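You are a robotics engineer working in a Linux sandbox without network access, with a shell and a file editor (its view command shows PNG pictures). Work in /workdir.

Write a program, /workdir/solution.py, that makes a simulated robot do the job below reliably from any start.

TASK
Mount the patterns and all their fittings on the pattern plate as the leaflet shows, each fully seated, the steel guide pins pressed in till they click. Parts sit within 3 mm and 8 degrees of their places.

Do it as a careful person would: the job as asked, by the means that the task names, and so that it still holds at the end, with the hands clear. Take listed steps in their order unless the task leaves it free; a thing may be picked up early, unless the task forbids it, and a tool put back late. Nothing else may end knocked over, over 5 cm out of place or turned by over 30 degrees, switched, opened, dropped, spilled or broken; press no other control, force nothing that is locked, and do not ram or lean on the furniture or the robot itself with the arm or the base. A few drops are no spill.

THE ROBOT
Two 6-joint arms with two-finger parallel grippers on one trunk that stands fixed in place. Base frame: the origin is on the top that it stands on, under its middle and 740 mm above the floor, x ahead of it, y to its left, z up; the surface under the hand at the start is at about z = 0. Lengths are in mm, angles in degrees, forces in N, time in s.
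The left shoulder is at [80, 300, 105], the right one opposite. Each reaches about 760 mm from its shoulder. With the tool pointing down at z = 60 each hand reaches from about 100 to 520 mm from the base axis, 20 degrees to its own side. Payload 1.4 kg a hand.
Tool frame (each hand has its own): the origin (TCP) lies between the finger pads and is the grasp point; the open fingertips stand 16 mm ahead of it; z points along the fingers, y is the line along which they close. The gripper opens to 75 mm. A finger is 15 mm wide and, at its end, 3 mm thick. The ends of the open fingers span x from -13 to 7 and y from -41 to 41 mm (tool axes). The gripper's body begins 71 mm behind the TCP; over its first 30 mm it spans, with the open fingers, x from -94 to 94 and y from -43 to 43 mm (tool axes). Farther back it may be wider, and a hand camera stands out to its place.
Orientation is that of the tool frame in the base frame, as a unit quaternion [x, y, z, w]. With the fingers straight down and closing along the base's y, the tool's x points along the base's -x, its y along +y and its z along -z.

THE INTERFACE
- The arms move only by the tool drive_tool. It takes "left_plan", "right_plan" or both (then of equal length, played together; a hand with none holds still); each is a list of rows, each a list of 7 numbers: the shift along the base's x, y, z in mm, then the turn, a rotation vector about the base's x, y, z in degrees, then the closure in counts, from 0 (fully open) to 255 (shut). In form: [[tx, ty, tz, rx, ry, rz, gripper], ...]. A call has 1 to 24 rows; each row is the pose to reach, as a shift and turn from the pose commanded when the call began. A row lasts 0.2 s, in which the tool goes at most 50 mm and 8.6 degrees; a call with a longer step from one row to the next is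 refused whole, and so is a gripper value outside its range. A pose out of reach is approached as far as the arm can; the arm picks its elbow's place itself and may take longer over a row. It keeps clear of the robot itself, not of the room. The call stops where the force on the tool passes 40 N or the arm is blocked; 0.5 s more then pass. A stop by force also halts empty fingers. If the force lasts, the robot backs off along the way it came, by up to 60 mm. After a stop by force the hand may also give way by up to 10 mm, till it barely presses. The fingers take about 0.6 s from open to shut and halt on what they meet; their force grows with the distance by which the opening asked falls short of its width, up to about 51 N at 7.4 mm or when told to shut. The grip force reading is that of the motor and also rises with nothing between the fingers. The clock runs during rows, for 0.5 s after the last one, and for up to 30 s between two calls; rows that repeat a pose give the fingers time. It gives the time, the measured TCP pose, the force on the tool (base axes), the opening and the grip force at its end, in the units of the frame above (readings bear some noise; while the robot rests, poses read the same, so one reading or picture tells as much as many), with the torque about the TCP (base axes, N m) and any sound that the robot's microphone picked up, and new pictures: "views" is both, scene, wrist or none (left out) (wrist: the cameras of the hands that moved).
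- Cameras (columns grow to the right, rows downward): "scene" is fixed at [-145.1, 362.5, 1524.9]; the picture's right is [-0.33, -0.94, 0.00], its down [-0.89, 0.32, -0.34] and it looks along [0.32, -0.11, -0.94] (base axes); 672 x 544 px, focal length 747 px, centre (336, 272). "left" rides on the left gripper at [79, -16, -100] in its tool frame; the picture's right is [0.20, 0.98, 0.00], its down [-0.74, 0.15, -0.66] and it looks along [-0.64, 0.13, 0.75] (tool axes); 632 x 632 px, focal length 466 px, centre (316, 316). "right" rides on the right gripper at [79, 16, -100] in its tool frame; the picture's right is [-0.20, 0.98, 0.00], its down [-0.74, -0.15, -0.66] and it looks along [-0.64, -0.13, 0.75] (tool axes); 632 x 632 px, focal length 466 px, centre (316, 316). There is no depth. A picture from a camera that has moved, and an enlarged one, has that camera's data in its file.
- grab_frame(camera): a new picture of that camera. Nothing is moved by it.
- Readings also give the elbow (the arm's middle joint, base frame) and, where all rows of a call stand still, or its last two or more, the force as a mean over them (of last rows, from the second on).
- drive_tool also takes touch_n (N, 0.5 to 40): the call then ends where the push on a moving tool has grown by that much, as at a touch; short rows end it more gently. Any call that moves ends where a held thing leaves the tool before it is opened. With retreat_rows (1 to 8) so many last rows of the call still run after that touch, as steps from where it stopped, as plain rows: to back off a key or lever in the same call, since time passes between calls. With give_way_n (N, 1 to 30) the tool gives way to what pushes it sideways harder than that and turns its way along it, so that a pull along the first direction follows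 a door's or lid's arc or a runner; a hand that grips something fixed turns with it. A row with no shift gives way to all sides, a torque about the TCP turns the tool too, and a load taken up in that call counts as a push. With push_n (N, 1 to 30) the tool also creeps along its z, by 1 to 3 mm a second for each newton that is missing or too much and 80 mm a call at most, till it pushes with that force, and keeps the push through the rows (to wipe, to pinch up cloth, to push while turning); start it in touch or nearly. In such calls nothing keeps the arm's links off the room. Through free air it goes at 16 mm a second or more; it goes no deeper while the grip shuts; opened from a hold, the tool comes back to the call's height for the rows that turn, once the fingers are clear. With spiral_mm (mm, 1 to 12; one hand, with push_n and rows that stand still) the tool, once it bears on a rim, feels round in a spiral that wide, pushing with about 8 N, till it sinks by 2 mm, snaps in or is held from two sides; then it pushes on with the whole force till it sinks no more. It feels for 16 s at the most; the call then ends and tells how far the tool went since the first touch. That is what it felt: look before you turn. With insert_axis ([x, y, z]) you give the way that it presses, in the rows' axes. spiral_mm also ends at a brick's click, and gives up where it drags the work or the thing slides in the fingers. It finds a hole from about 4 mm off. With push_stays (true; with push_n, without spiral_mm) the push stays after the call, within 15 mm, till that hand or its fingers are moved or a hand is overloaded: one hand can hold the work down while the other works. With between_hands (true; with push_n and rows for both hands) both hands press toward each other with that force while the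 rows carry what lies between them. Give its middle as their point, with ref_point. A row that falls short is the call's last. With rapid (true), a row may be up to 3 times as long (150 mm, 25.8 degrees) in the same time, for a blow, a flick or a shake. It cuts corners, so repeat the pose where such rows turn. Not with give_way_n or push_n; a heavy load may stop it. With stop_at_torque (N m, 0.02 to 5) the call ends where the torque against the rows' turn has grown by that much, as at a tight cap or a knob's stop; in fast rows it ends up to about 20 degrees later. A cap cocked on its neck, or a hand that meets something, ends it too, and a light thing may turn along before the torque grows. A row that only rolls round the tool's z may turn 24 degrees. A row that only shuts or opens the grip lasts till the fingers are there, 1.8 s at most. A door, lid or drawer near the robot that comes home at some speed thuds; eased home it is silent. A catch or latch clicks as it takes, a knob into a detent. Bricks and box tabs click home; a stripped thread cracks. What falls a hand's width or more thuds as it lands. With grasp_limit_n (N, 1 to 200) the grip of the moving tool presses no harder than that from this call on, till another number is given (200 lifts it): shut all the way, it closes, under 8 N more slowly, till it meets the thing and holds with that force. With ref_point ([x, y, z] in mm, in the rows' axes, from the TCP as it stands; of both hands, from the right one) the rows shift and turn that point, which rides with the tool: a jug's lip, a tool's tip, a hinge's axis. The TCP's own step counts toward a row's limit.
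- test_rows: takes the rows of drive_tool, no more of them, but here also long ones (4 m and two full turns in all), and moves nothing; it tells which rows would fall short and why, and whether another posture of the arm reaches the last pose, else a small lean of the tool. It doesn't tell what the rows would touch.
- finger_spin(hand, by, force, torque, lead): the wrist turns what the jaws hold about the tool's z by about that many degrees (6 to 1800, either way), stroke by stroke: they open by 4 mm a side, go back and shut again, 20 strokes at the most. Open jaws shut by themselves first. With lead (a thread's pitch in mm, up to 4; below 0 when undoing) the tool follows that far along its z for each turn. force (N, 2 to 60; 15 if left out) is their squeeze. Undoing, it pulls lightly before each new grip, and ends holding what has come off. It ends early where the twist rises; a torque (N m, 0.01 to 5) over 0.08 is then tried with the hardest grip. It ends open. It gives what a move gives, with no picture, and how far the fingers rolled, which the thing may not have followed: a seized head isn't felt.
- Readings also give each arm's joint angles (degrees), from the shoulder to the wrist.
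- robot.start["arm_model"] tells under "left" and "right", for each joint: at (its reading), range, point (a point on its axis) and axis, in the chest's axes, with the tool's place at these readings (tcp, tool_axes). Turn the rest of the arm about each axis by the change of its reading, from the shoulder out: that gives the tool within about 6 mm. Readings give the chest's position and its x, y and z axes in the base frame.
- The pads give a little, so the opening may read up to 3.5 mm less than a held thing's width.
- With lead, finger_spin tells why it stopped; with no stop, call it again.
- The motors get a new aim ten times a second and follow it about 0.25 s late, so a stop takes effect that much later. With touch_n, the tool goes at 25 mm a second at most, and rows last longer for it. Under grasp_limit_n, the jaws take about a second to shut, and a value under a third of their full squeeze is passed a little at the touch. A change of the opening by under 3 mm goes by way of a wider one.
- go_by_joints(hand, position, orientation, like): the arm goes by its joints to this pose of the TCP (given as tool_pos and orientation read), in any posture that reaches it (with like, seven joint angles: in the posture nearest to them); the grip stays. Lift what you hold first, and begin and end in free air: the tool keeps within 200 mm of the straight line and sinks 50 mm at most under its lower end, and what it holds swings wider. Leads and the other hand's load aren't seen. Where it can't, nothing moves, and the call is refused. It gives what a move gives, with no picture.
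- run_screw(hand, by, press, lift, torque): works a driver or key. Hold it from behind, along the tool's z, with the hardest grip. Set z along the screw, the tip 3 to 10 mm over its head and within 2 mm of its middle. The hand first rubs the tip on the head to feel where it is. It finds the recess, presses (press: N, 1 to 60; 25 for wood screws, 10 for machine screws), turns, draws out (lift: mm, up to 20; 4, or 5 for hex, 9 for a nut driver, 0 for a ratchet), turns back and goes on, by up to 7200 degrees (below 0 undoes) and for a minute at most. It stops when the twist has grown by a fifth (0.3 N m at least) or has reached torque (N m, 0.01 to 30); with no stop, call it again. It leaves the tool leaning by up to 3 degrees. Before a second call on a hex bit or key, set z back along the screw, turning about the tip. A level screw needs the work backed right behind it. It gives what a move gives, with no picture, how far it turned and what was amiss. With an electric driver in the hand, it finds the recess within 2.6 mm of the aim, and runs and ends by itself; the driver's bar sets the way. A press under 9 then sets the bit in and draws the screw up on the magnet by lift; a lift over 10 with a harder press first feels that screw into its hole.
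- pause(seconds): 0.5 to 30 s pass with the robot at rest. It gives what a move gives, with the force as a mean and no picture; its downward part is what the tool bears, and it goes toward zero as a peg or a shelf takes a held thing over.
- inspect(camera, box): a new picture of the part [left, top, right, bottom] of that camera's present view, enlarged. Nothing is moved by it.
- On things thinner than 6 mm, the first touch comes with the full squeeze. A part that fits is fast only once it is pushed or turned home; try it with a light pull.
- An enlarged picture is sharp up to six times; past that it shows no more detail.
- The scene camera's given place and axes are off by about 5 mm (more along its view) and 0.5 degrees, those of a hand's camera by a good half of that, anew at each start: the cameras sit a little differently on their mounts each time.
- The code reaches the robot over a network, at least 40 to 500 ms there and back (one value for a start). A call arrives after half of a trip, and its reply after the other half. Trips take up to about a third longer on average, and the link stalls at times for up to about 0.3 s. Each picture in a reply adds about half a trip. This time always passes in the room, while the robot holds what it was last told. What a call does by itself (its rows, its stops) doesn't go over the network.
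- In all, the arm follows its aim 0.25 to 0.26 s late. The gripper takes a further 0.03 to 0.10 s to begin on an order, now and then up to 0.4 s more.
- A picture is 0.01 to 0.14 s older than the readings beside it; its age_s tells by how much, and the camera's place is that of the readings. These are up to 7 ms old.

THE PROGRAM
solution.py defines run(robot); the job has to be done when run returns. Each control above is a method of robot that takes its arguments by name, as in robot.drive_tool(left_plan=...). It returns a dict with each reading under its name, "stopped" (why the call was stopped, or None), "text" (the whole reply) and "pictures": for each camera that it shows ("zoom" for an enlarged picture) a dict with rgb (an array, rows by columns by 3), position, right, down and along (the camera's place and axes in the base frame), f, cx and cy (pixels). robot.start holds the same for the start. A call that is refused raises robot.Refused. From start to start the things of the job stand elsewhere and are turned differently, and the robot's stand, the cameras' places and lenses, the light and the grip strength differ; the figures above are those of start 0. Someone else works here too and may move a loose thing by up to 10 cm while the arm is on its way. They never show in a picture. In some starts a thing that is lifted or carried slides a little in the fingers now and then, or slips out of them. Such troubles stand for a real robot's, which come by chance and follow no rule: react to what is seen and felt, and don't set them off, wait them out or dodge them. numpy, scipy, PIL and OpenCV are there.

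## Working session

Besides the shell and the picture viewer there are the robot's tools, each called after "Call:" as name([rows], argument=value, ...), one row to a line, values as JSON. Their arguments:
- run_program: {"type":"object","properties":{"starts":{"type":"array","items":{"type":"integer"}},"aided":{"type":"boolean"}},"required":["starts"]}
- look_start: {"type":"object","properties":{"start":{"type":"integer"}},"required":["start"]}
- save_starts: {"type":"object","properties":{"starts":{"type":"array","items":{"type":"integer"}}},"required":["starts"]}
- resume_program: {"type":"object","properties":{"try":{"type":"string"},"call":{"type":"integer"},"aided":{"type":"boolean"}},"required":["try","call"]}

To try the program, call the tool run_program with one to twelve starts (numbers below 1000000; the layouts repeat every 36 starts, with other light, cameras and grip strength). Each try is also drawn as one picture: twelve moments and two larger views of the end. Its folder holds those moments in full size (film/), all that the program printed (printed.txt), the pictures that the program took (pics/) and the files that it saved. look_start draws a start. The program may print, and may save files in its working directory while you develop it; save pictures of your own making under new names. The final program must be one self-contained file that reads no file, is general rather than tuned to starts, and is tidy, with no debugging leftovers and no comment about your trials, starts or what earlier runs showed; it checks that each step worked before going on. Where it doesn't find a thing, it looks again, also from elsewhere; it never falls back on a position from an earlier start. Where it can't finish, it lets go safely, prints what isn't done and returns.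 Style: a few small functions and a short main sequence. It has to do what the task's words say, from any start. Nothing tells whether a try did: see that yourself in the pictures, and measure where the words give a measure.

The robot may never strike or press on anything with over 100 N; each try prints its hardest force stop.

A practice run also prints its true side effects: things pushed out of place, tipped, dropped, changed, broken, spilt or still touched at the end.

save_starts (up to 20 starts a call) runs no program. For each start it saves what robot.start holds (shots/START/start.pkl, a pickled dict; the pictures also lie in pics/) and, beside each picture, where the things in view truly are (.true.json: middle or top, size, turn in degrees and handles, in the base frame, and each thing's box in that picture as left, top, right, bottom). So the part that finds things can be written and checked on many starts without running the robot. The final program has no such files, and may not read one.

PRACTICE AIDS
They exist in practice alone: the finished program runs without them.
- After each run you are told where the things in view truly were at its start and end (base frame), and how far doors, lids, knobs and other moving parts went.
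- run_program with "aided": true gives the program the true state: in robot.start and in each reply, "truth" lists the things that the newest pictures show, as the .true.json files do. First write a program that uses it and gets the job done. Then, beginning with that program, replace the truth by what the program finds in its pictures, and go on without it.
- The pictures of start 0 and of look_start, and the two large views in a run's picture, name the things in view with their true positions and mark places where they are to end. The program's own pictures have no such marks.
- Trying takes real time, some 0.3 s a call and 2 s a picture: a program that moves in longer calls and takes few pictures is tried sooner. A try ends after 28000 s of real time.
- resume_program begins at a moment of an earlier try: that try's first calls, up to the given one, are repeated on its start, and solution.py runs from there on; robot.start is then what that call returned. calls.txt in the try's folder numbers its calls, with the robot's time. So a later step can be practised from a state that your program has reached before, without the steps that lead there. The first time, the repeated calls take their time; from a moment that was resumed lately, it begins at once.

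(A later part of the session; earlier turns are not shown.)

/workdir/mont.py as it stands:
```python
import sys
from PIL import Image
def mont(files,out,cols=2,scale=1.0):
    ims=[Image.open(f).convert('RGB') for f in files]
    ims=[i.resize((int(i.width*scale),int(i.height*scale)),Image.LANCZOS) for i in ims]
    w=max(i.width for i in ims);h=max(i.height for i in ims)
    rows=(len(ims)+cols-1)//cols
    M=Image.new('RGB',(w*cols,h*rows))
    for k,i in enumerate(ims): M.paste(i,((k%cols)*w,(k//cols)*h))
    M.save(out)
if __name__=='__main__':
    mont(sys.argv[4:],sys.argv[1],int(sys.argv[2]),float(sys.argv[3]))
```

```bash
cd /workdir; python3 mont.py v/a.png 3 0.9 shots/{9,10,11,12,13,14}/pics/000_scene.png; python3 mont.py v/b.png 3 0.9 shots/{15,16,17,18,19,20,21,22,23}/pics/000_scene.png; python3 - <<'E'
import json,glob,pickle,collections
S=collections.defaultdict(list)
for i in range(24):
    T={}
    for c in ['scene','left','right']:
        for t in json.load(open(f'shots/{i}/pics/000_{c}.true.json'))['things']:
            T[(t['name'],tuple(t['centre']))]=t
    s=pickle.load(open(f'shots/{i}/start.pkl','rb'))
    print(i,len(T),s['left_tool_pos'],s['right_tool_pos'],s['chest position'],[round(s['pictures'][c]['f']) for c in ['scene','left','right']],[ (t['name'],t['tilt'],t['size'],t['foot_top_z']) for t in T.values() if t['tilt']])
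    for t in T.values(): S[t['name']].append(t['centre']+t['size'])
import numpy as np
for k,v in S.items():
    v=np.array(v); print(k,len(v),v.min(0),v.max(0))
E
```

```text
0 16 [392.3, 296.4, 113.4] [399.5, -296.4, 118.7] [-0.1, 0.0, 105.0] [747, 466, 466] []
1 16 [398.7, 295.8, 108.8] [189.1, -629.2, 118.0] [0.3, -0.0, 104.9] [747, 466, 466] []
2 16 [398.2, 296.0, 112.3] [398.1, -296.4, 119.0] [0.1, -0.1, 105.0] [515, 466, 466] []
3 16 [399.7, 296.1, 104.4] [397.9, -296.5, 119.8] [-0.1, 0.2, 105.0] [500, 466, 466] []
4 16 [213.7, 513.5, 112.2] [398.7, -296.4, 119.1] [0.0, 0.1, 105.1] [669, 466, 466] [('core print', 93, [23.0, 23.0, 31.0], [-6.0, 28.0])]
5 16 [397.8, 296.7, 111.8] [398.8, -296.0, 118.9] [0.1, -0.0, 104.9] [747, 466, 466] []
6 16 [397.8, 296.3, 107.4] [400.3, -296.1, 116.4] [-0.1, 0.1, 104.9] [747, 466, 466] [('sprue pin', 92, [27.0, 27.0, 81.0], [-8.0, 32.0])]
7 16 [396.7, 296.4, 118.6] [398.0, -297.0, 119.0] [-0.1, -0.1, 105.0] [747, 466, 466] []
8 16 [392.5, 296.3, 109.0] [185.5, -527.6, 116.7] [-0.3, 0.1, 104.7] [738, 466, 466] []
9 16 [258.2, 476.9, 111.6] [399.5, -296.3, 119.3] [-0.0, -0.1, 105.0] [747, 466, 466] []
10 16 [397.6, 296.7, 112.2] [398.1, -296.5, 119.3] [-0.1, -0.1, 105.0] [747, 466, 466] []
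11 16 [270.8, 464.7, 113.6] [398.6, -296.6, 121.1] [-0.1, -0.2, 105.0] [642, 466, 466] []
12 16 [400.4, 297.0, 113.1] [398.4, -295.6, 122.9] [0.1, 0.1, 105.0] [560, 466, 466] []
13 16 [395.5, 296.6, 112.8] [397.8, -296.4, 119.3] [-0.0, -0.1, 105.2] [596, 466, 466] []
14 16 [399.0, 296.8, 119.1] [397.0, -296.7, 126.0] [-0.1, -0.2, 104.9] [580, 466, 466] []
15 16 [397.4, 296.6, 109.4] [399.4, -296.5, 116.4] [-0.1, 0.0, 105.1] [700, 466, 466] []
16 16 [398.3, 296.0, 115.0] [395.5, -296.5, 122.1] [-0.1, 0.1, 105.1] [747, 466, 466] []
17 16 [397.4, 296.6, 111.3] [398.6, -295.9, 118.1] [0.1, -0.0, 105.1] [575, 466, 466] []
18 16 [397.7, 296.4, 103.6] [399.1, -296.2, 118.1] [0.1, 0.1, 105.0] [747, 466, 466] []
19 16 [398.0, 295.9, 124.0] [395.3, -296.5, 124.6] [-0.0, -0.2, 105.2] [704, 466, 466] []
20 16 [397.3, 296.2, 119.0] [394.0, -296.6, 125.8] [0.2, -0.0, 104.8] [703, 466, 466] []
21 16 [399.6, 296.1, 108.7] [398.6, -296.5, 119.2] [0.0, 0.1, 105.0] [584, 466, 466] []
22 16 [398.3, 296.9, 124.0] [159.6, -540.7, 123.5] [-0.2, -0.1, 105.1] [554, 466, 466] []
23 16 [396.8, 296.8, 112.2] [398.9, -296.5, 119.1] [0.1, -0.1, 104.8] [510, 466, 466] []
flange pattern 24 [102. -54.  17.  96.  52.  34.] [367. 718.  17.  96.  52.  34.]
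wheel pattern 22 [ 95. 143.  16.  56.  56.  31.] [613. 751.  16.  56.  56.  31.]
bearing pattern 23 [-34. -65.  25.  92.  36.  50.] [600. 755.  25.  92.  36.  50.]
lever pattern 23 [361.  95.  16.  89.  44.  31.] [696. 636.  16.  89.  44.  31.]
sprue base 24 [  87. -620.   13.   46.   46.   25.] [676. 145.  13.  46.  46.  25.]
runner bar 47 [ 29. 128.  12. 141.  34.  23.] [629. 718.  12. 141.  34.  23.]
gate block 93 [  75. -575.    9.   18.   26.   18.] [647. 356.   9.  18.  26.  18.]
core print 72 [  38. -621.   11.   23.   23.   31.] [625. 322.  25.  23.  23.  31.]
riser pin 47 [ -19. -648.   31.   30.   30.   62.] [673. 154.  40.  30.  30.  62.]
sprue pin 8 [ 139. -509.   12.   27.   27.   81.] [625.  47.  41.  27.  27.  81.]
guide pin 1 [119.  -5.  32.  16.  16.  64.] [119.  -5.  32.  16.  16.  64.]
```

View /workdir/v/a.png

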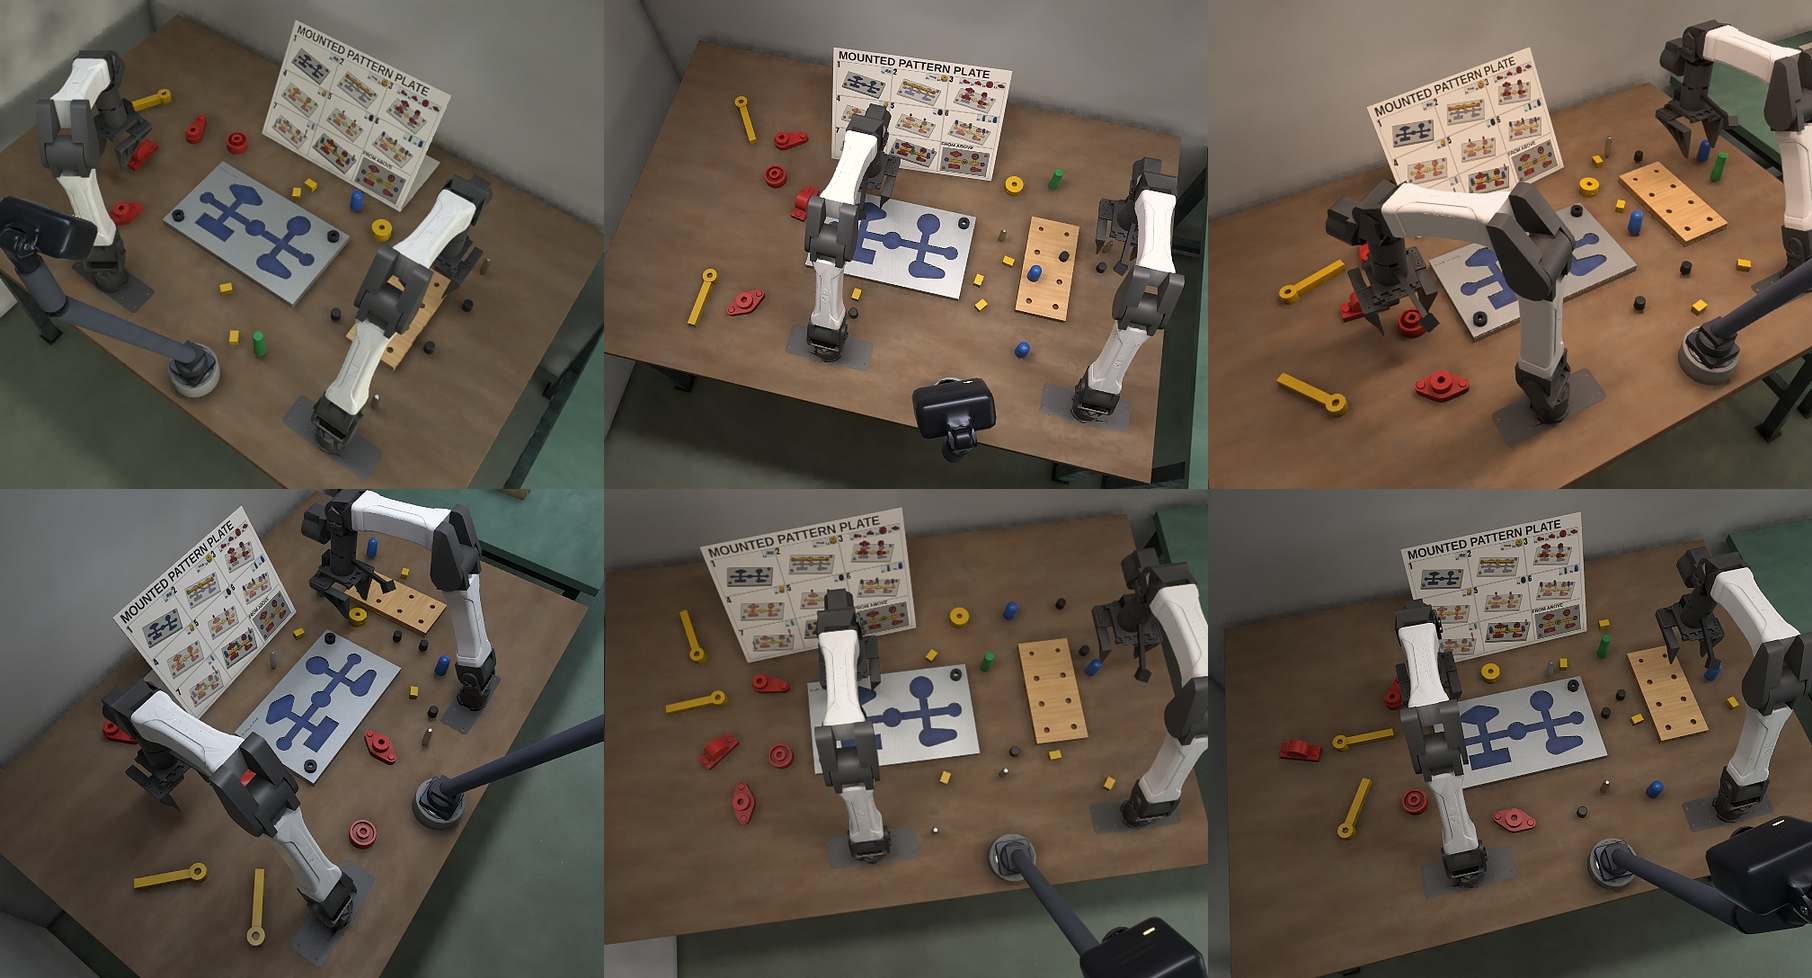

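View /workdir/v/b.png

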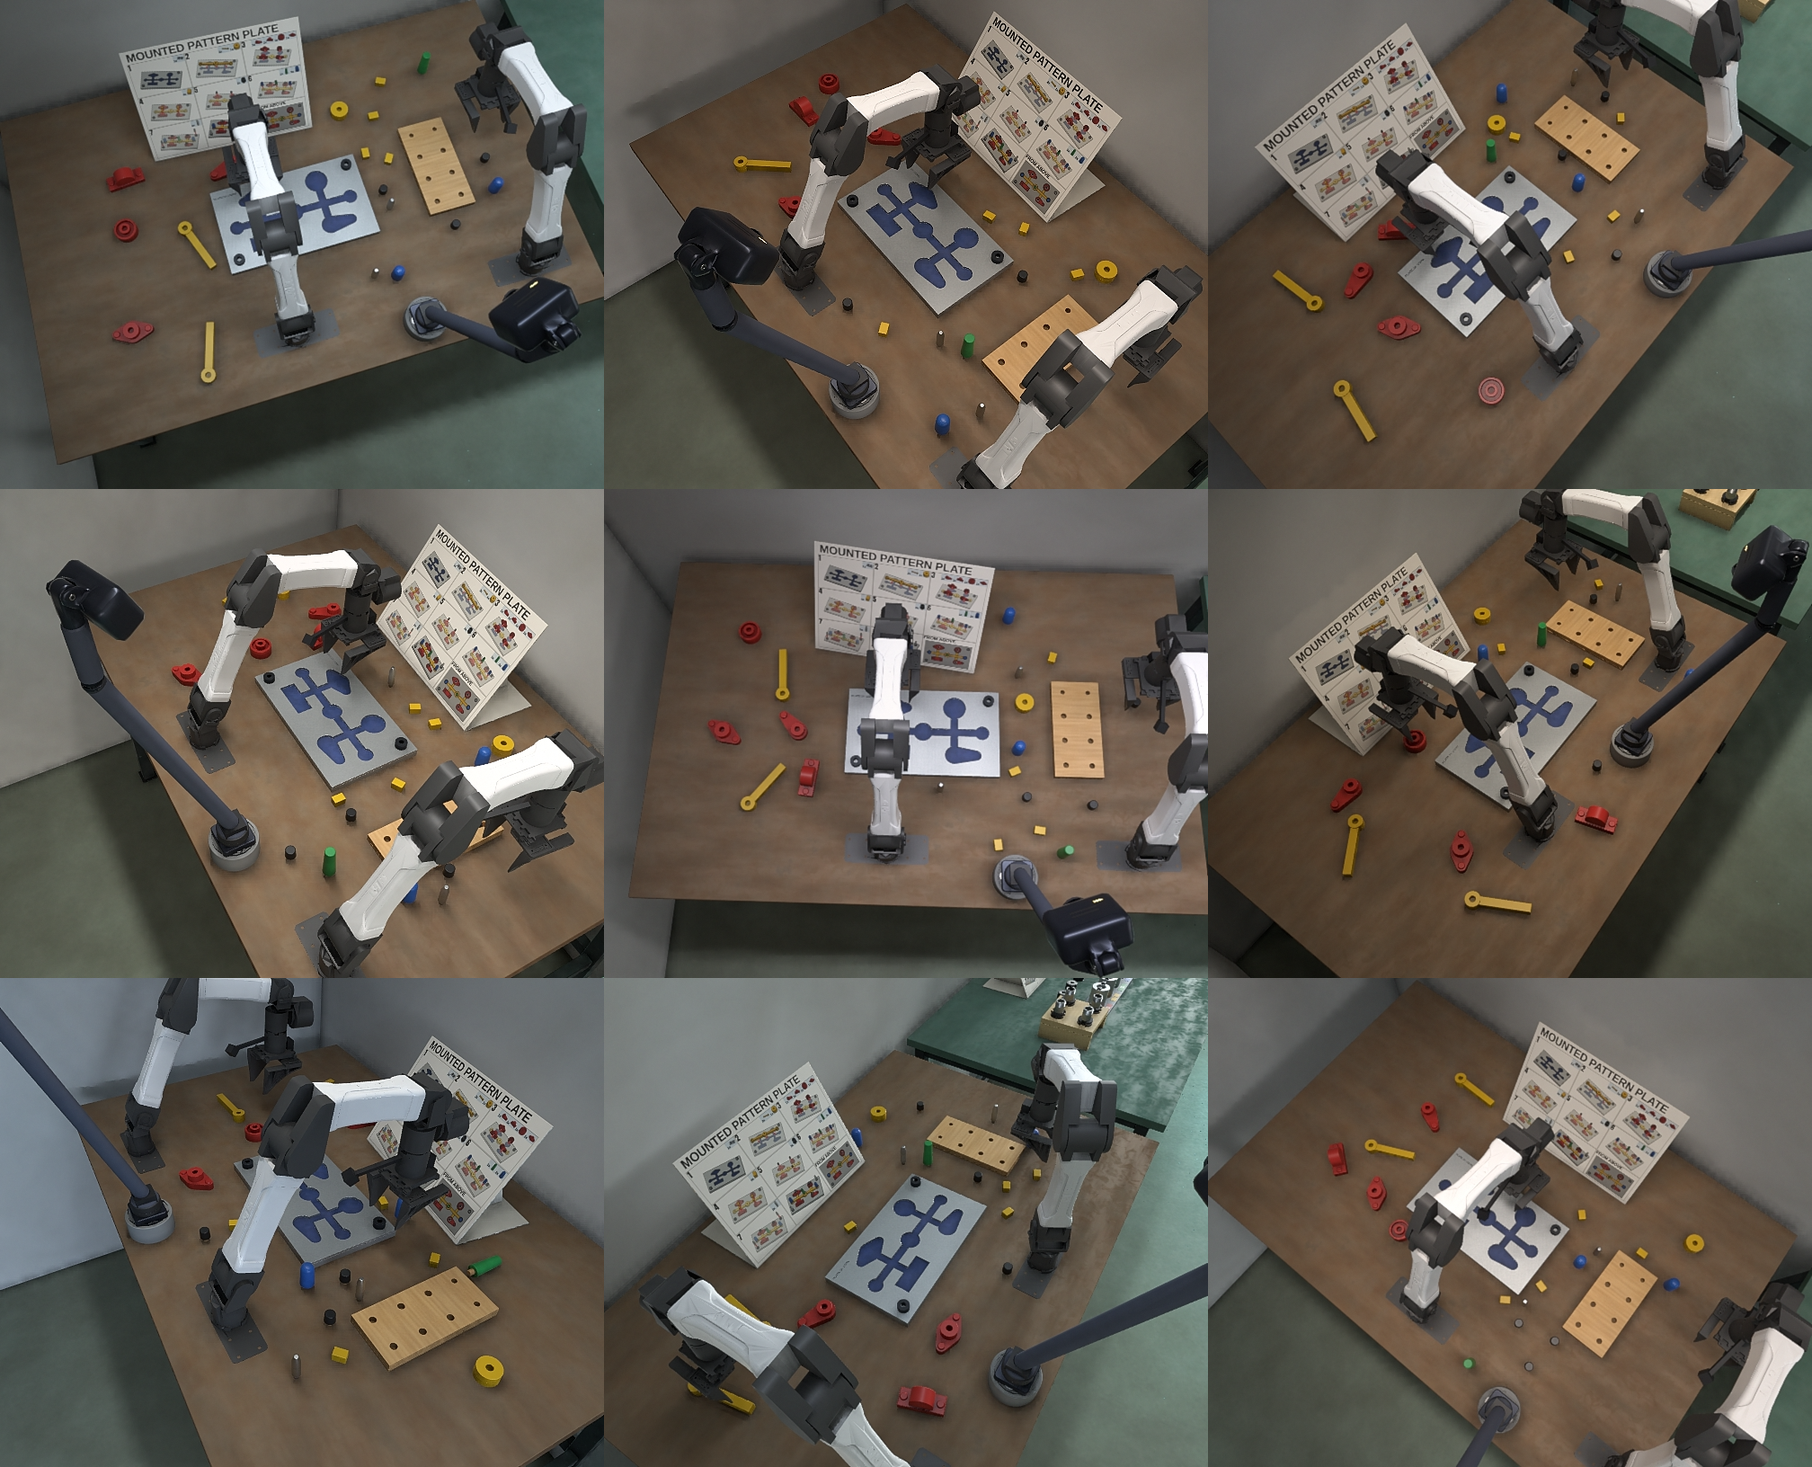

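```bash
cd /workdir; python3 - <<'E'
import json,glob,pickle,collections,numpy as np
for i in range(24):
    T={}
    for c in ['scene','left','right']:
        for t in json.load(open(f'shots/{i}/pics/000_{c}.true.json'))['things']:
            T[(t['name'],tuple(t['centre']))]=t
    out=[]
    for t in T.values():
        c=np.array(t['centre'][:2]); dl=np.linalg.norm(c-[60,300]); dr=np.linalg.norm(c-[60,-300])
        if min(dl,dr)>490 or min(dl,dr)<180: out.append(f"{t['name'][:6]}({c[0]:.0f},{c[1]:.0f}) {'L' if dl<dr else 'R'}{min(dl,dr):.0f}")
    print(i,' | '.join(out))
for i in [0,1,4,22]:
    s=pickle.load(open(f'shots/{i}/start.pkl','rb'))
    print(s['arm_model'])
    print(s['left_joint angles'],s['right_joint angles'])
E
```

```text
0 lever (616,411) L567 | sprue (509,19) L530 | gate b(601,-269) R542 | riser (568,-170) R524 | riser (543,-409) R495
1 wheel (139,166) L156 | sprue (643,-413) R594 | runner(588,244) L531 | gate b(637,-494) R609 | gate b(196,-346) R144 | gate b(607,-556) R604 | core p(173,-416) R162 | core p(480,-595) R513
2 flange(201,411) L179 | lever (572,377) L518 | gate b(497,-29) R514 | gate b(500,25) L519 | core p(625,-292) R565 | core p(190,-381) R153
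3 flange(110,463) L170 | sprue (642,-4) R653 | runner(467,609) L511 | sprue (511,-21) R530
4 flange(169,414) L158 | wheel (487,558) L499 | lever (585,534) L575 | runner(537,715) L632 | gate b(493,-57) R497 | gate b(585,-101) R561 | gate b(148,-186) R144 | core p(201,-219) R163
5 runner(573,517) L557 | gate b(647,-186) R598 | core p(621,-121) R589 | riser (191,-180) R178 | sprue (543,15) L561
6 lever (696,259) L637 | sprue (613,-355) R556 | riser (599,-442) R557 | sprue (551,-509) R534
7 bearin(463,582) L492 | lever (609,603) L627 | sprue (503,41) L513 | runner(504,718) L610 | gate b(155,239) L113 | core p(586,-25) R594 | sprue (625,47) L619
8 flange(118,139) L171 | bearin(600,302) L540 | runner(188,395) L159 | gate b(189,-399) R163 | core p(551,-240) R495 | riser (141,-312) R82
9 flange(201,402) L174 | sprue (521,-119) R495 | runner(499,612) L539 | gate b(534,94) L517 | riser (618,-237) R562 | riser (546,-31) R555
10 lever (572,547) L568 | sprue (571,-47) R570 | runner(603,680) L663 | gate b(197,270) L140 | core p(148,264) L95
11 lever (548,464) L515 | sprue (500,-72) R496 | runner(527,591) L550 | gate b(577,-148) R539 | gate b(139,-223) R110
12 wheel (95,143) L161 | lever (674,257) L616 | runner(182,380) L146 | gate b(181,-230) R140 | core p(116,-200) R115 | riser (519,-589) R542 | riser (159,-324) R102 | sprue (550,-377) R496
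13 sprue (584,25) L592 | runner(619,681) L676 | runner(445,675) L537 | gate b(134,-252) R88 | core p(586,-228) R531 | riser (577,-99) R555
14 flange(144,178) L148 | gate b(508,-41) R517 | gate b(601,-179) R554 | riser (132,-144) R172
15 wheel (426,634) L495 | bearin(563,607) L589 | sprue (592,24) L599 | gate b(553,-58) R549 | gate b(455,-4) R494 | gate b(646,-110) R616
16 wheel (449,751) L596 | bearin(341,709) L496 | sprue (605,-115) R576 | runner(608,574) L613 | gate b(542,82) L529 | gate b(550,-80) R537 | core p(102,169) L138 | core p(557,-220) R503 | riser (94,-161) R143
17 wheel (123,456) L168 | lever (517,484) L493 | sprue (566,-39) R569 | runner(598,591) L612 | gate b(507,-44) R515 | riser (614,-110) R586
18 lever (518,551) L522 | sprue (637,-48) R630 | runner(500,714) L604 | gate b(532,143) L497 | gate b(544,81) L531 | riser (564,-65) R556
19 flange(337,718) L501 | wheel (613,681) L672 | runner(495,584) L520 | gate b(564,-112) R538 | core p(176,-192) R158 | riser (673,1) L682
20 bearin(-34,212) L129 | sprue (560,-136) R526 | riser (462,-13) R494 | riser (-19,-259) R89
21 lever (632,136) L595 | runner(602,341) L544 | riser (223,-305) R163
22 sprue (676,-531) R658 | runner(545,173) L501 | gate b(188,-385) R154 | core p(118,-227) R93 | core p(584,-621) R615 | riser (658,-395) R605
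23 lever (485,636) L542 | sprue (631,-150) R590 | runner(629,594) L640 | gate b(526,-57) R526
{'left': {'at': [0.36, 25.56, 0.0, 76.29, 80.5, 89.64, 0.4], 'range': [[-148.0, 173.0], [-88.0, 118.0], [0.0, 0.0], [2.0, 175.0], [-88.0, 88.0], [2.0, 178.0], [-118.0, 118.0]], 'point': [[60.0, 300.0, -40.9], [80.0, 299.9, 0.0], [80.0, 299.9, 0.0], [193.9, 299.1, 238.2], [446.0, 297.6, 246.7], [482.4, 297.4, 171.1], [441.5, 297.4, 137.4]], 'axis': [[0.0, 0.0, -1.0], [0.0062, 1.0, 0.0], [0.0, 0.0, 0.0], [0.0062, 1.0, 0.0], [0.0062, 1.0, 0.0], [0.9991, -0.0062, -0.0409], [0.0409, 0.006, 0.9991]], 'slides': [False, False, False, False, False, False, False], 'tcp': [392.2, 296.6, 8.4], 'tool_axes': [[-0.9992, -0.0007, 0.0409], [-0.001, 1.0, -0.006], [-0.0409, -0.006, -0.9991]]}, 'right': {'at': [0.38, 26.61, 0.0, 73.34, 81.6, 89.67, 0.29], 'range': [[-148.0, 173.0], [-88.0, 118.0], [0.0, 0.0], [2.0, 175.0], [-88.0, 88.0], [2.0, 178.0], [-118.0, 118.0]], 'point': [[60.0, -300.0, -40.9], [80.0, -299.8, 0.0], [80.0, -299.8, 0.0], [198.2, -299.1, 236.1], [449.9, -297.4, 252.8], [487.4, -297.1, 177.8], [447.0, -297.2, 143.6]], 'axis': [[0.0, 0.0, 1.0], [-0.0067, 1.0, 0.0], [0.0, 0.0, 0.0], [-0.0067, 1.0, 0.0], [-0.0067, 1.0, 0.0], [-0.9996, -0.0067, 0.0271], [-0.0271, 0.0056, -0.9996]], 'slides': [False, False, False, False, False, False, False], 'tcp': [399.4, -296.5, 13.8], 'tool_axes': [[-0.9996, -0.0017, 0.0271], [-0.0015, 1.0, 0.0057], [-0.0271, 0.0056, -0.9996]]}}
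[0.4, 25.6, 0.0, 76.3, 80.5, 89.6, 0.4] [0.4, 26.6, 0.0, 73.3, 81.6, 89.7, 0.3]
{'left': {'at': [0.42, 25.66, 0.0, 76.89, 78.35, 89.51, 0.37], 'range': [[-148.0, 173.0], [-88.0, 118.0], [0.0, 0.0], [2.0, 175.0], [-88.0, 88.0], [2.0, 178.0], [-118.0, 118.0]], 'point': [[60.0, 300.0, -40.9], [80.0, 299.8, 0.0], [80.0, 299.8, 0.0], [194.3, 299.0, 238.0], [446.5, 297.2, 243.4], [484.8, 296.9, 168.8], [444.8, 296.9, 134.1]], 'axis': [[0.0, 0.0, -1.0], [0.0073, 1.0, 0.0], [0.0, 0.0, 0.0], [0.0073, 1.0, 0.0], [0.0073, 1.0, 0.0], [0.9999, -0.0073, -0.0156], [0.0156, 0.0085, 0.9998]], 'slides': [False, False, False, False, False, False, False], 'tcp': [398.7, 295.8, 3.8], 'tool_axes': [[-0.9999, 0.0009, 0.0156], [0.0008, 1.0, -0.0085], [-0.0156, -0.0085, -0.9998]]}, 'right': {'at': [-62.22, 21.31, 0.0, 80.7, 77.0, 90.13, -62.01], 'range': [[-148.0, 173.0], [-88.0, 118.0], [0.0, 0.0], [2.0, 175.0], [-88.0, 88.0], [2.0, 178.0], [-118.0, 118.0]], 'point': [[60.0, -300.0, -40.9], [69.3, -317.7, 0.0], [69.3, -317.7, 0.0], [114.1, -402.6, 246.0], [231.6, -625.6, 253.7], [250.5, -661.7, 180.4], [232.4, -627.3, 144.4]], 'axis': [[0.0, 0.0, 1.0], [0.8847, 0.4661, 0.0], [0.0, 0.0, 0.0], [0.8847, 0.4661, 0.0], [0.8847, 0.4661, 0.0], [-0.466, 0.8846, -0.0173], [0.0061, -0.0164, -0.9998]], 'slides': [False, False, False, False, False, False, False], 'tcp': [189.1, -629.3, 13.2], 'tool_axes': [[-1.0, 0.0037, -0.0061], [0.0038, 0.9999, -0.0164], [0.0061, -0.0164, -0.9998]]}}
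[0.4, 25.7, 0.0, 76.9, 78.3, 89.5, 0.4] [-62.2, 21.3, 0.0, 80.7, 77.0, 90.1, -62.0]
{'left': {'at': [-47.02, 4.21, 0.0, 103.19, 72.67, 90.27, -47.07], 'range': [[-148.0, 173.0], [-88.0, 118.0], [0.0, 0.0], [2.0, 175.0], [-88.0, 88.0], [2.0, 178.0], [-118.0, 118.0]], 'point': [[60.0, 300.0, -40.9], [73.7, 314.6, 0.0], [73.7, 314.6, 0.0], [86.9, 328.8, 263.3], [258.5, 513.0, 247.3], [285.3, 541.8, 173.3], [258.2, 513.0, 138.0]], 'axis': [[0.0, 0.0, -1.0], [-0.7316, 0.6817, 0.0], [0.0, 0.0, 0.0], [-0.7316, 0.6817, 0.0], [-0.7316, 0.6817, 0.0], [0.6817, 0.7316, -0.0012], [0.0042, -0.0023, 1.0]], 'slides': [False, False, False, False, False, False, False], 'tcp': [213.7, 513.4, 7.2], 'tool_axes': [[-1.0, 0.0009, 0.0042], [0.0009, 1.0, 0.0023], [-0.0042, 0.0023, -1.0]]}, 'right': {'at': [0.41, 26.61, 0.0, 73.32, 81.8, 89.65, 0.43], 'range': [[-148.0, 173.0], [-88.0, 118.0], [0.0, 0.0], [2.0, 175.0], [-88.0, 88.0], [2.0, 178.0], [-118.0, 118.0]], 'point': [[60.0, -300.0, -40.9], [80.0, -299.8, 0.0], [80.0, -299.8, 0.0], [198.2, -299.0, 236.1], [449.9, -297.2, 253.0], [487.1, -296.9, 177.8], [446.6, -297.0, 143.7]], 'axis': [[0.0, 0.0, 1.0], [-0.0072, 1.0, 0.0], [0.0, 0.0, 0.0], [-0.0072, 1.0, 0.0], [-0.0072, 1.0, 0.0], [-0.9995, -0.0072, 0.0301], [-0.0302, 0.0059, -0.9995]], 'slides': [False, False, False, False, False, False, False], 'tcp': [398.7, -296.2, 14.1], 'tool_axes': [[-0.9995, 0.0002, 0.0302], [0.0004, 1.0, 0.0059], [-0.0302, 0.0059, -0.9995]]}}
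[-47.0, 4.2, 0.0, 103.2, 72.7, 90.3, -47.1] [0.4, 26.6, 0.0, 73.3, 81.8, 89.6, 0.4]
{'left': {'at': [0.36, 25.82, 0.0, 73.21, 81.93, 89.71, 0.45], 'range': [[-148.0, 173.0], [-88.0, 118.0], [0.0, 0.0], [2.0, 175.0], [-88.0, 88.0], [2.0, 178.0], [-118.0, 118.0]], 'point': [[60.0, 300.0, -40.9], [80.0, 299.9, 0.0], [80.0, 299.9, 0.0], [195.0, 299.1, 237.7], [446.4, 297.6, 258.5], [484.6, 297.4, 183.8], [444.5, 297.4, 149.2]], 'axis': [[0.0, 0.0, -1.0], [0.0062, 1.0, 0.0], [0.0, 0.0, 0.0], [0.0062, 1.0, 0.0], [0.0062, 1.0, 0.0], [0.9998, -0.0062, -0.0168], [0.0168, 0.0049, 0.9998]], 'slides': [False, False, False, False, False, False, False], 'tcp': [398.3, 296.7, 18.9], 'tool_axes': [[-0.9999, -0.0016, 0.0168], [-0.0016, 1.0, -0.0049], [-0.0168, -0.0049, -0.9998]]}, 'right': {'at': [-58.92, 1.42, 0.0, 103.53, 74.69, 90.39, -58.89], 'range': [[-148.0, 173.0], [-88.0, 118.0], [0.0, 0.0], [2.0, 175.0], [-88.0, 88.0], [2.0, 178.0], [-118.0, 118.0]], 'point': [[60.0, -300.0, -40.9], [70.3, -317.1, 0.0], [70.3, -317.1, 0.0], [73.7, -322.7, 264.0], [203.9, -538.7, 258.7], [224.5, -572.9, 185.0], [204.0, -539.4, 149.4]], 'axis': [[0.0, 0.0, 1.0], [0.8565, 0.5162, 0.0], [0.0, 0.0, 0.0], [0.8565, 0.5162, 0.0], [0.8565, 0.5162, 0.0], [-0.5162, 0.8564, -0.0063], [-0.0025, -0.0089, -1.0]], 'slides': [False, False, False, False, False, False, False], 'tcp': [159.7, -540.6, 18.6], 'tool_axes': [[-1.0, 0.0005, 0.0025], [0.0005, 1.0, -0.0089], [-0.0025, -0.0089, -1.0]]}}
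[0.4, 25.8, 0.0, 73.2, 81.9, 89.7, 0.4] [-58.9, 1.4, 0.0, 103.5, 74.7, 90.4, -58.9]
```

```bash
cd /workdir; mkdir -p dev; cat > dev/kin.py <<'E'
import numpy as np
from scipy.spatial.transform import Rotation as Rot
SIDE={'left':1,'right':-1}
def rx(a):
    c,s=np.cos(np.radians(a)),np.sin(np.radians(a)); return np.array([[1,0,0],[0,c,-s],[0,s,c]])
def ry(a):
    c,s=np.cos(np.radians(a)),np.sin(np.radians(a)); return np.array([[c,0,s],[0,1,0],[-s,0,c]])
def rz(a):
    c,s=np.cos(np.radians(a)),np.sin(np.radians(a)); return np.array([[c,-s,0],[s,c,0],[0,0,1]])
def pose(R,p):
    T=np.eye(4);T[:3,:3]=R;T[:3,3]=p;return T
def canon(hand,q):
    s=SIDE[hand]; return np.array([-s*q[0],q[1],q[3],q[4],-s*(q[5]-90),-s*q[6]],float)
def uncanon(hand,a):
    s=SIDE[hand]; return [float(x) for x in [-s*a[0],a[1],0,a[2],a[3],90-s*a[4],-s*a[5]]]
def chain(hand,a):
    R1=rz(a[0]); b=np.array([60,300*SIDE[hand],0.]); sh=b+R1@[20,0,105]
    R2=R1@ry(a[1]); el=sh+R2@[0,0,264]
    R3=R2@ry(a[2]); wr=el+R3@[-60,0,245]
    R4=R3@ry(a[3]); w=wr+R4@[0,0,74]
    R5=R4@rx(a[4]); R=R5@rz(a[5])
    return [b,sh,el,wr,w,w],[R1[:,2],R1[:,1],R1[:,1],R1[:,1],R4[:,0],R[:,2]],pose(R,w+R@[44,0,166.3])
def fk(hand,a): return chain(hand,a)[2]
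def limits(hand):
    lo=np.array([-173 if hand=='left' else -148,-88,2,-88,-88,-118.]); hi=np.array([148 if hand=='left' else 173,118,175,88,88,118.]); return lo,hi
def ik(hand,T):
    R=T[:3,:3]; w=T[:3,3]-R@[44,0,166.3]-[60,300*SIDE[hand],105]
    yaw=np.degrees(np.arctan2(w[1],w[0])); M=rz(-yaw)@R
    b5=np.degrees(np.arcsin(-M[1,2])); pit=np.degrees(np.arctan2(M[0,2],M[2,2]))%360; b6=np.degrees(np.arctan2(M[1,0],M[1,1]))
    r=np.hypot(w[0],w[1])-20-74*np.sin(np.radians(pit)); z=w[2]-74*np.cos(np.radians(pit))
    L2=np.hypot(60,245); d=np.hypot(r,z); c=(d*d-264**2-L2**2)/(2*264*L2)
    if abs(c)>1: return None
    e=np.arccos(c); q2=np.degrees(np.arctan2(r,z)-np.arctan2(L2*np.sin(e),264+L2*np.cos(e))); q3=np.degrees(e+np.arctan2(60,245))
    return np.array([yaw,q2,q3,pit-q2-q3,b5,b6])
def tool(p,yaw=0,tilt=0): return pose(rz(yaw)@ry(180-tilt),p)
def read(r,hand): return pose(Rot.from_quat(r[hand+'_orientation']).as_matrix(),r[hand+'_tool_pos'])
E
python3 - <<'E'
import sys; sys.path.insert(0,'dev')
from kin import *
import pickle
np.set_printoptions(precision=2,suppress=True)
for i in [0,1,4,8,9,22]:
    s=pickle.load(open(f'shots/{i}/start.pkl','rb'))
    for h in SIDE:
        a=canon(h,s['arm_model'][h]['at']); T=fk(h,a); Tr=read(s,h)
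        p=s['pictures'][h]; C=pose(np.array([p['right'],p['down'],p['along']]).T,p['position'])
        X=np.linalg.inv(Tr)@C
        print(i,h,T[:3,3]-Tr[:3,3],np.degrees(Rot.from_matrix(T[:3,:3]@Tr[:3,:3].T).as_rotvec()),ik(h,Tr)-a, X[:3,3],Rot.from_matrix(X[:3,:3]).as_rotvec(degrees=True),p['f'])
E
cat > solution.py <<'E'
import sys, time, pickle, os; sys.path.insert(0,'/workdir/dev')
from kin import *
np.set_printoptions(precision=2,suppress=True,linewidth=200)
def run(robot):
    print(os.getcwd(), os.cpu_count())
    h='left'
    def show(tag,r,T):
        M=read(r,h); print(tag,r['clock'],'err',M[:3,3]-T[:3,3],np.degrees(Rot.from_matrix(M[:3,:3]@T[:3,:3].T).as_rotvec()),'dq',ik(h,M)-ik(h,T),'F',r[h+'_wrist_force'],r['stopped'],round(time.time()-t0,1))
    t0=time.time()
    T=tool([350,200,150])
    r=robot.go_by_joints(hand=h,position=list(T[:3,3]),orientation=list(Rot.from_matrix(T[:3,:3]).as_quat()))
    print(r['text']); show('joints',r,T)
    def step(d,n=1,hold=0):
        nonlocal T
        rows=[list(np.array(d)*(k+1)/n)+[0,0,0,0] for k in range(n)]; rows+=[rows[-1]]*hold
        r=robot.drive_tool(left_plan=rows); T=T.copy(); T[:3,3]+=d; show(str(d),r,T); return r
    r=step([0,0,0]); print(r['text'])
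    r=robot.pause(seconds=2); show('pause',r,T); print(r['text'])
    for ax in range(3):
        for s in [1]*8+[-1]*12:
            d=np.zeros(3); d[ax]=s; step(d)
    for d in [[30,0,0],[-30,0,0],[0,30,0],[0,-30,0],[0,0,30],[0,0,-30],[0,0,-60],[0,0,60]]:
        step(d,2); step([0,0,0]); r=robot.pause(seconds=2); show('pause',r,T)
    print(robot.test_rows(left_plan=[[300,0,0,0,0,0,0]]))
E
```

```text
0 left [-0.13  0.16 -0.11] [0.   0.06 0.05] [-0.03 -0.03  0.   -0.04 -0.    0.02] [ 78.74 -17.01 -99.43] [-34.38 -27.95  74.68] 466.3
0 right [-0.07 -0.17  0.08] [-0.02 -0.05 -0.03] [ 0.02  0.07 -0.07  0.06 -0.02 -0.01] [  78.21   16.46 -100.25] [-29.59 -36.32  96.84] 466.3
1 left [ 0.01  0.01 -0.08] [-0.02 -0.01  0.07] [-0.02  0.01 -0.03  0.03 -0.03  0.05] [ 78.07 -16.95 -99.33] [-34.31 -28.01  74.62] 466.3
1 right [ 0.05 -0.13  0.12] [-0.02 -0.    0.02] [-0.   -0.01  0.05 -0.01 -0.    0.02] [  78.67   16.69 -100.06] [-29.47 -36.3   96.78] 466.3
4 left [-0.01 -0.17 -0.03] [ 0.02  0.02 -0.05] [ 0.04  0.04 -0.05  0.02  0.02 -0.01] [ 78.5  -15.7  -99.52] [-34.34 -27.9   74.71] 466.3
4 right [-0.03  0.17 -0.07] [-0.01  0.01 -0.03] [-0.02 -0.01 -0.01  0.   -0.01 -0.05] [  79.34   16.21 -100.07] [-29.47 -36.17  96.79] 466.3
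8 left [-0.18 -0.01  0.01] [ 0.    0.05 -0.01] [ 0.   -0.01  0.   -0.05  0.   -0.01] [ 78.75 -15.81 -99.61] [-34.38 -27.91  74.71] 466.3
8 right [-0.1   0.1   0.04] [-0.07 -0.02 -0.02] [-0.01  0.09 -0.09  0.06 -0.02 -0.03] [  78.94   16.22 -100.18] [-29.53 -36.3   96.78] 466.3
9 left [-0.    0.04 -0.03] [-0.04 -0.04 -0.05] [-0.03  0.01 -0.01  0.01 -0.05 -0.08] [ 79.33 -16.55 -99.06] [-34.28 -28.08  74.75] 466.3
9 right [-0.3  -0.02 -0.21] [-0.04  0.04  0.04] [-0.02  0.04 -0.11  0.04 -0.04  0.01] [ 78.33  16.11 -99.85] [-29.41 -36.33  96.8 ] 466.3
22 left [ 0.03 -0.21 -0.08] [ 0.06 -0.07 -0.02] [ 0.06  0.06 -0.1   0.1   0.06  0.04] [ 78.03 -16.14 -98.92] [-34.45 -27.99  74.74] 466.3
22 right [0.1  0.13 0.01] [-0.05  0.03 -0.03] [-0.06  0.03 -0.04  0.03 -0.06 -0.09] [  79.2    17.   -100.08] [-29.43 -36.3   96.84] 466.3
```

Call:
run_program(starts=[0])

```text
start 0: the program ran to its end; ended at 96 s after 88 calls; force stops 0; side effects: none; picture: runs/004_start0/film.png
truly, at the start (base frame, mm): flange pattern middle [271.0, 380.0, 17.0], turned 100.0 degrees; wheel pattern middle [398.0, 654.0, 16.0], turned 43.0 degrees; bearing pattern middle [381.0, 383.0, 25.0], turned 74.0 degrees; lever pattern middle [616.0, 411.0, 16.0], turned 152.0 degrees; sprue base middle [509.0, 19.0, 13.0], turned 135.0 degrees; runner bar middle [224.0, 547.0, 12.0], turned 110.0 degrees; runner bar middle [496.0, 494.0, 12.0], turned -180.0 degrees; gate block middle [289.0, -127.0, 9.0], turned -97.0 degrees; gate block middle [131.0, 3.0, 9.0], turned -137.0 degrees; gate block middle [601.0, -269.0, 9.0], turned -162.0 degrees; gate block middle [187.0, 21.0, 9.0], turned 173.0 degrees; core print middle [366.0, -368.0, 16.0], turned -62.0 degrees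; core print middle [129.0, -93.0, 16.0], turned -13.0 degrees; core print middle [398.0, -123.0, 16.0], turned -45.0 degrees; riser pin middle [568.0, -170.0, 31.0], turned -110.0 degrees; riser pin middle [543.0, -409.0, 31.0], turned -20.0 degrees
truly, at the end (base frame, mm): flange pattern middle [271.0, 380.0, 17.0], turned 100.0 degrees; wheel pattern middle [398.0, 654.0, 16.0], turned 43.0 degrees; bearing pattern middle [381.0, 383.0, 25.0], turned 74.0 degrees; lever pattern middle [616.0, 411.0, 16.0], turned 152.0 degrees; sprue base middle [509.0, 19.0, 13.0], turned 135.0 degrees; runner bar middle [224.0, 547.0, 12.0], turned 110.0 degrees; runner bar middle [496.0, 494.0, 12.0], turned -180.0 degrees; gate block middle [289.0, -127.0, 9.0], turned -97.0 degrees; gate block middle [131.0, 3.0, 9.0], turned -137.0 degrees; gate block middle [601.0, -269.0, 9.0], turned -162.0 degrees; gate block middle [187.0, 21.0, 9.0], turned 173.0 degrees; core print middle [366.0, -368.0, 16.0], turned -62.0 degrees; core print middle [129.0, -93.0, 16.0], turned -13.0 degrees; core print middle [398.0, -123.0, 16.0], turned -45.0 degrees; riser pin middle [568.0, -170.0, 31.0], turned -110.0 degrees; riser pin middle [543.0, -409.0, 31.0], turned -20.0 degrees
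0.5 -1.7 -0.9] [-0.11  0.46 -0.11] dq [-0.21  0.36 -0.17  0.23  0.21 -0.09] F [0.6, 0.2, 0.0] None 58.2
pause 72.5 err [-0.5 -1.7 -0.9] [-0.11  0.46 -0.11] dq [-0.21  0.36 -0.17  0.23  0.21 -0.09] F [1.2, -0.5, -0.5] None 59.9
[0, -30, 0] 73.8 err [-0.8  0.  -0.1] [-0.23  0.11 -0.34] dq [ 0.04 -0.12  0.21 -0.04  0.25  0.38] F [-2.6, 0.7, -1.8] None 61.4
[0, 0, 0] 74.7 err [-0.8 -0.2  0. ] [-0.34  0.11 -0.23] dq [ 0.08 -0.15  0.21 -0.06  0.36  0.3 ] F [-1.0, -0.2, -1.7] None 62.1
pause 77.3 err [-0.8 -0.3  0. ] [-0.34  0.11 -0.23] dq [ 0.06 -0.14  0.2  -0.06  0.36  0.29] F [-1.0, 0.7, -1.8] None 63.8
[0, 0, 30] 78.4 err [-1.  -0.1 -7.7] [-0.34 -0.11 -0.34] dq [ 0.03 -0.85  2.89 -2.26  0.29  0.38] F [-1.3, 0.4, -0.5] None 64.7
[0, 0, 0] 79.3 err [-0.8 -0.2 -7.6] [-0.34 -0.23 -0.34] dq [ 0.01 -0.89  2.91 -2.34  0.26  0.35] F [-0.8, 1.4, -0.3] None 65.7
pause 82.0 err [-0.8 -0.2 -7.5] [-0.34 -0.23 -0.34] dq [ 0.01 -0.89  2.88 -2.31  0.26  0.35] F [-2.0, 1.7, -1.1] None 67.5
[0, 0, -30] 83.1 err [-1.  -0.9 -8. ] [-0.23  0.34 -0.34] dq [-0.08 -0.07  1.98 -1.65  0.32  0.27] F [4.9, -0.3, 2.0] None 68.3
[0, 0, 0] 83.9 err [-0.9 -0.7 -8.2] [-0.23  0.34 -0.34] dq [-0.04 -0.07  2.02 -1.69  0.32  0.3 ] F [2.1, 0.2, 0.5] None 69.0
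pause 86.7 err [-1.  -0.7 -8.2] [-0.23  0.34 -0.34] dq [-0.05 -0.09  2.05 -1.7   0.32  0.3 ] F [1.1, -0.6, 0.1] None 71.2
[0, 0, -60] 87.7 err [-0.3 -1.5 -6.2] [-0.34 -0.23 -0.23] dq [-0.16 -0.06  1.47 -1.72  0.26  0.07] F [2.6, 0.3, 2.1] None 72.0
[0, 0, 0] 88.7 err [-0.4 -1.3 -6.3] [-0.34 -0.23 -0.23] dq [-0.13 -0.09  1.53 -1.76  0.26  0.1 ] F [0.6, 0.4, 0.0] None 72.8
pause 91.4 err [-0.4 -1.3 -6.4] [-0.34 -0.23 -0.23] dq [-0.13 -0.09  1.55 -1.78  0.26  0.1 ] F [1.3, 0.8, 0.9] None 74.4
[0, 0, 60] 92.5 err [-0.5 -0.8 -9.9] [-0.23  0.34 -0.23] dq [-0.02 -0.01  2.33 -2.06  0.32  0.21] F [-3.9, 2.1, -2.8] None 75.8
[0, 0, 0] 93.4 err [ 0.1  0.1 -9.7] [-0.23  0.34 -0.11] dq [ 0.16  0.06  2.2  -2.    0.32  0.28] F [0.3, -0.1, 0.0] None 76.5
pause 96.0 err [ 0.2  0.1 -9.6] [-0.23  0.34 -0.11] dq [ 0.17  0.08  2.14 -1.97  0.32  0.28] F [-0.3, -0.4, 0.2] None 78.2
{'stopped': None, 'text': 'left hand would fall short: row 1 (row 1: joint 4 at its end (1 is at the shoulder); short by 230.0 mm and 0.0 degrees; no clear posture reaches the last pose from here)', 'left hand would fall short': 'row 1 (row 1: joint 4 at its end (1 is at the shoulder); short by 230.0 mm and 0.0 degrees; no clear posture reaches the last pose from here)', 'pictures': {}}
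```

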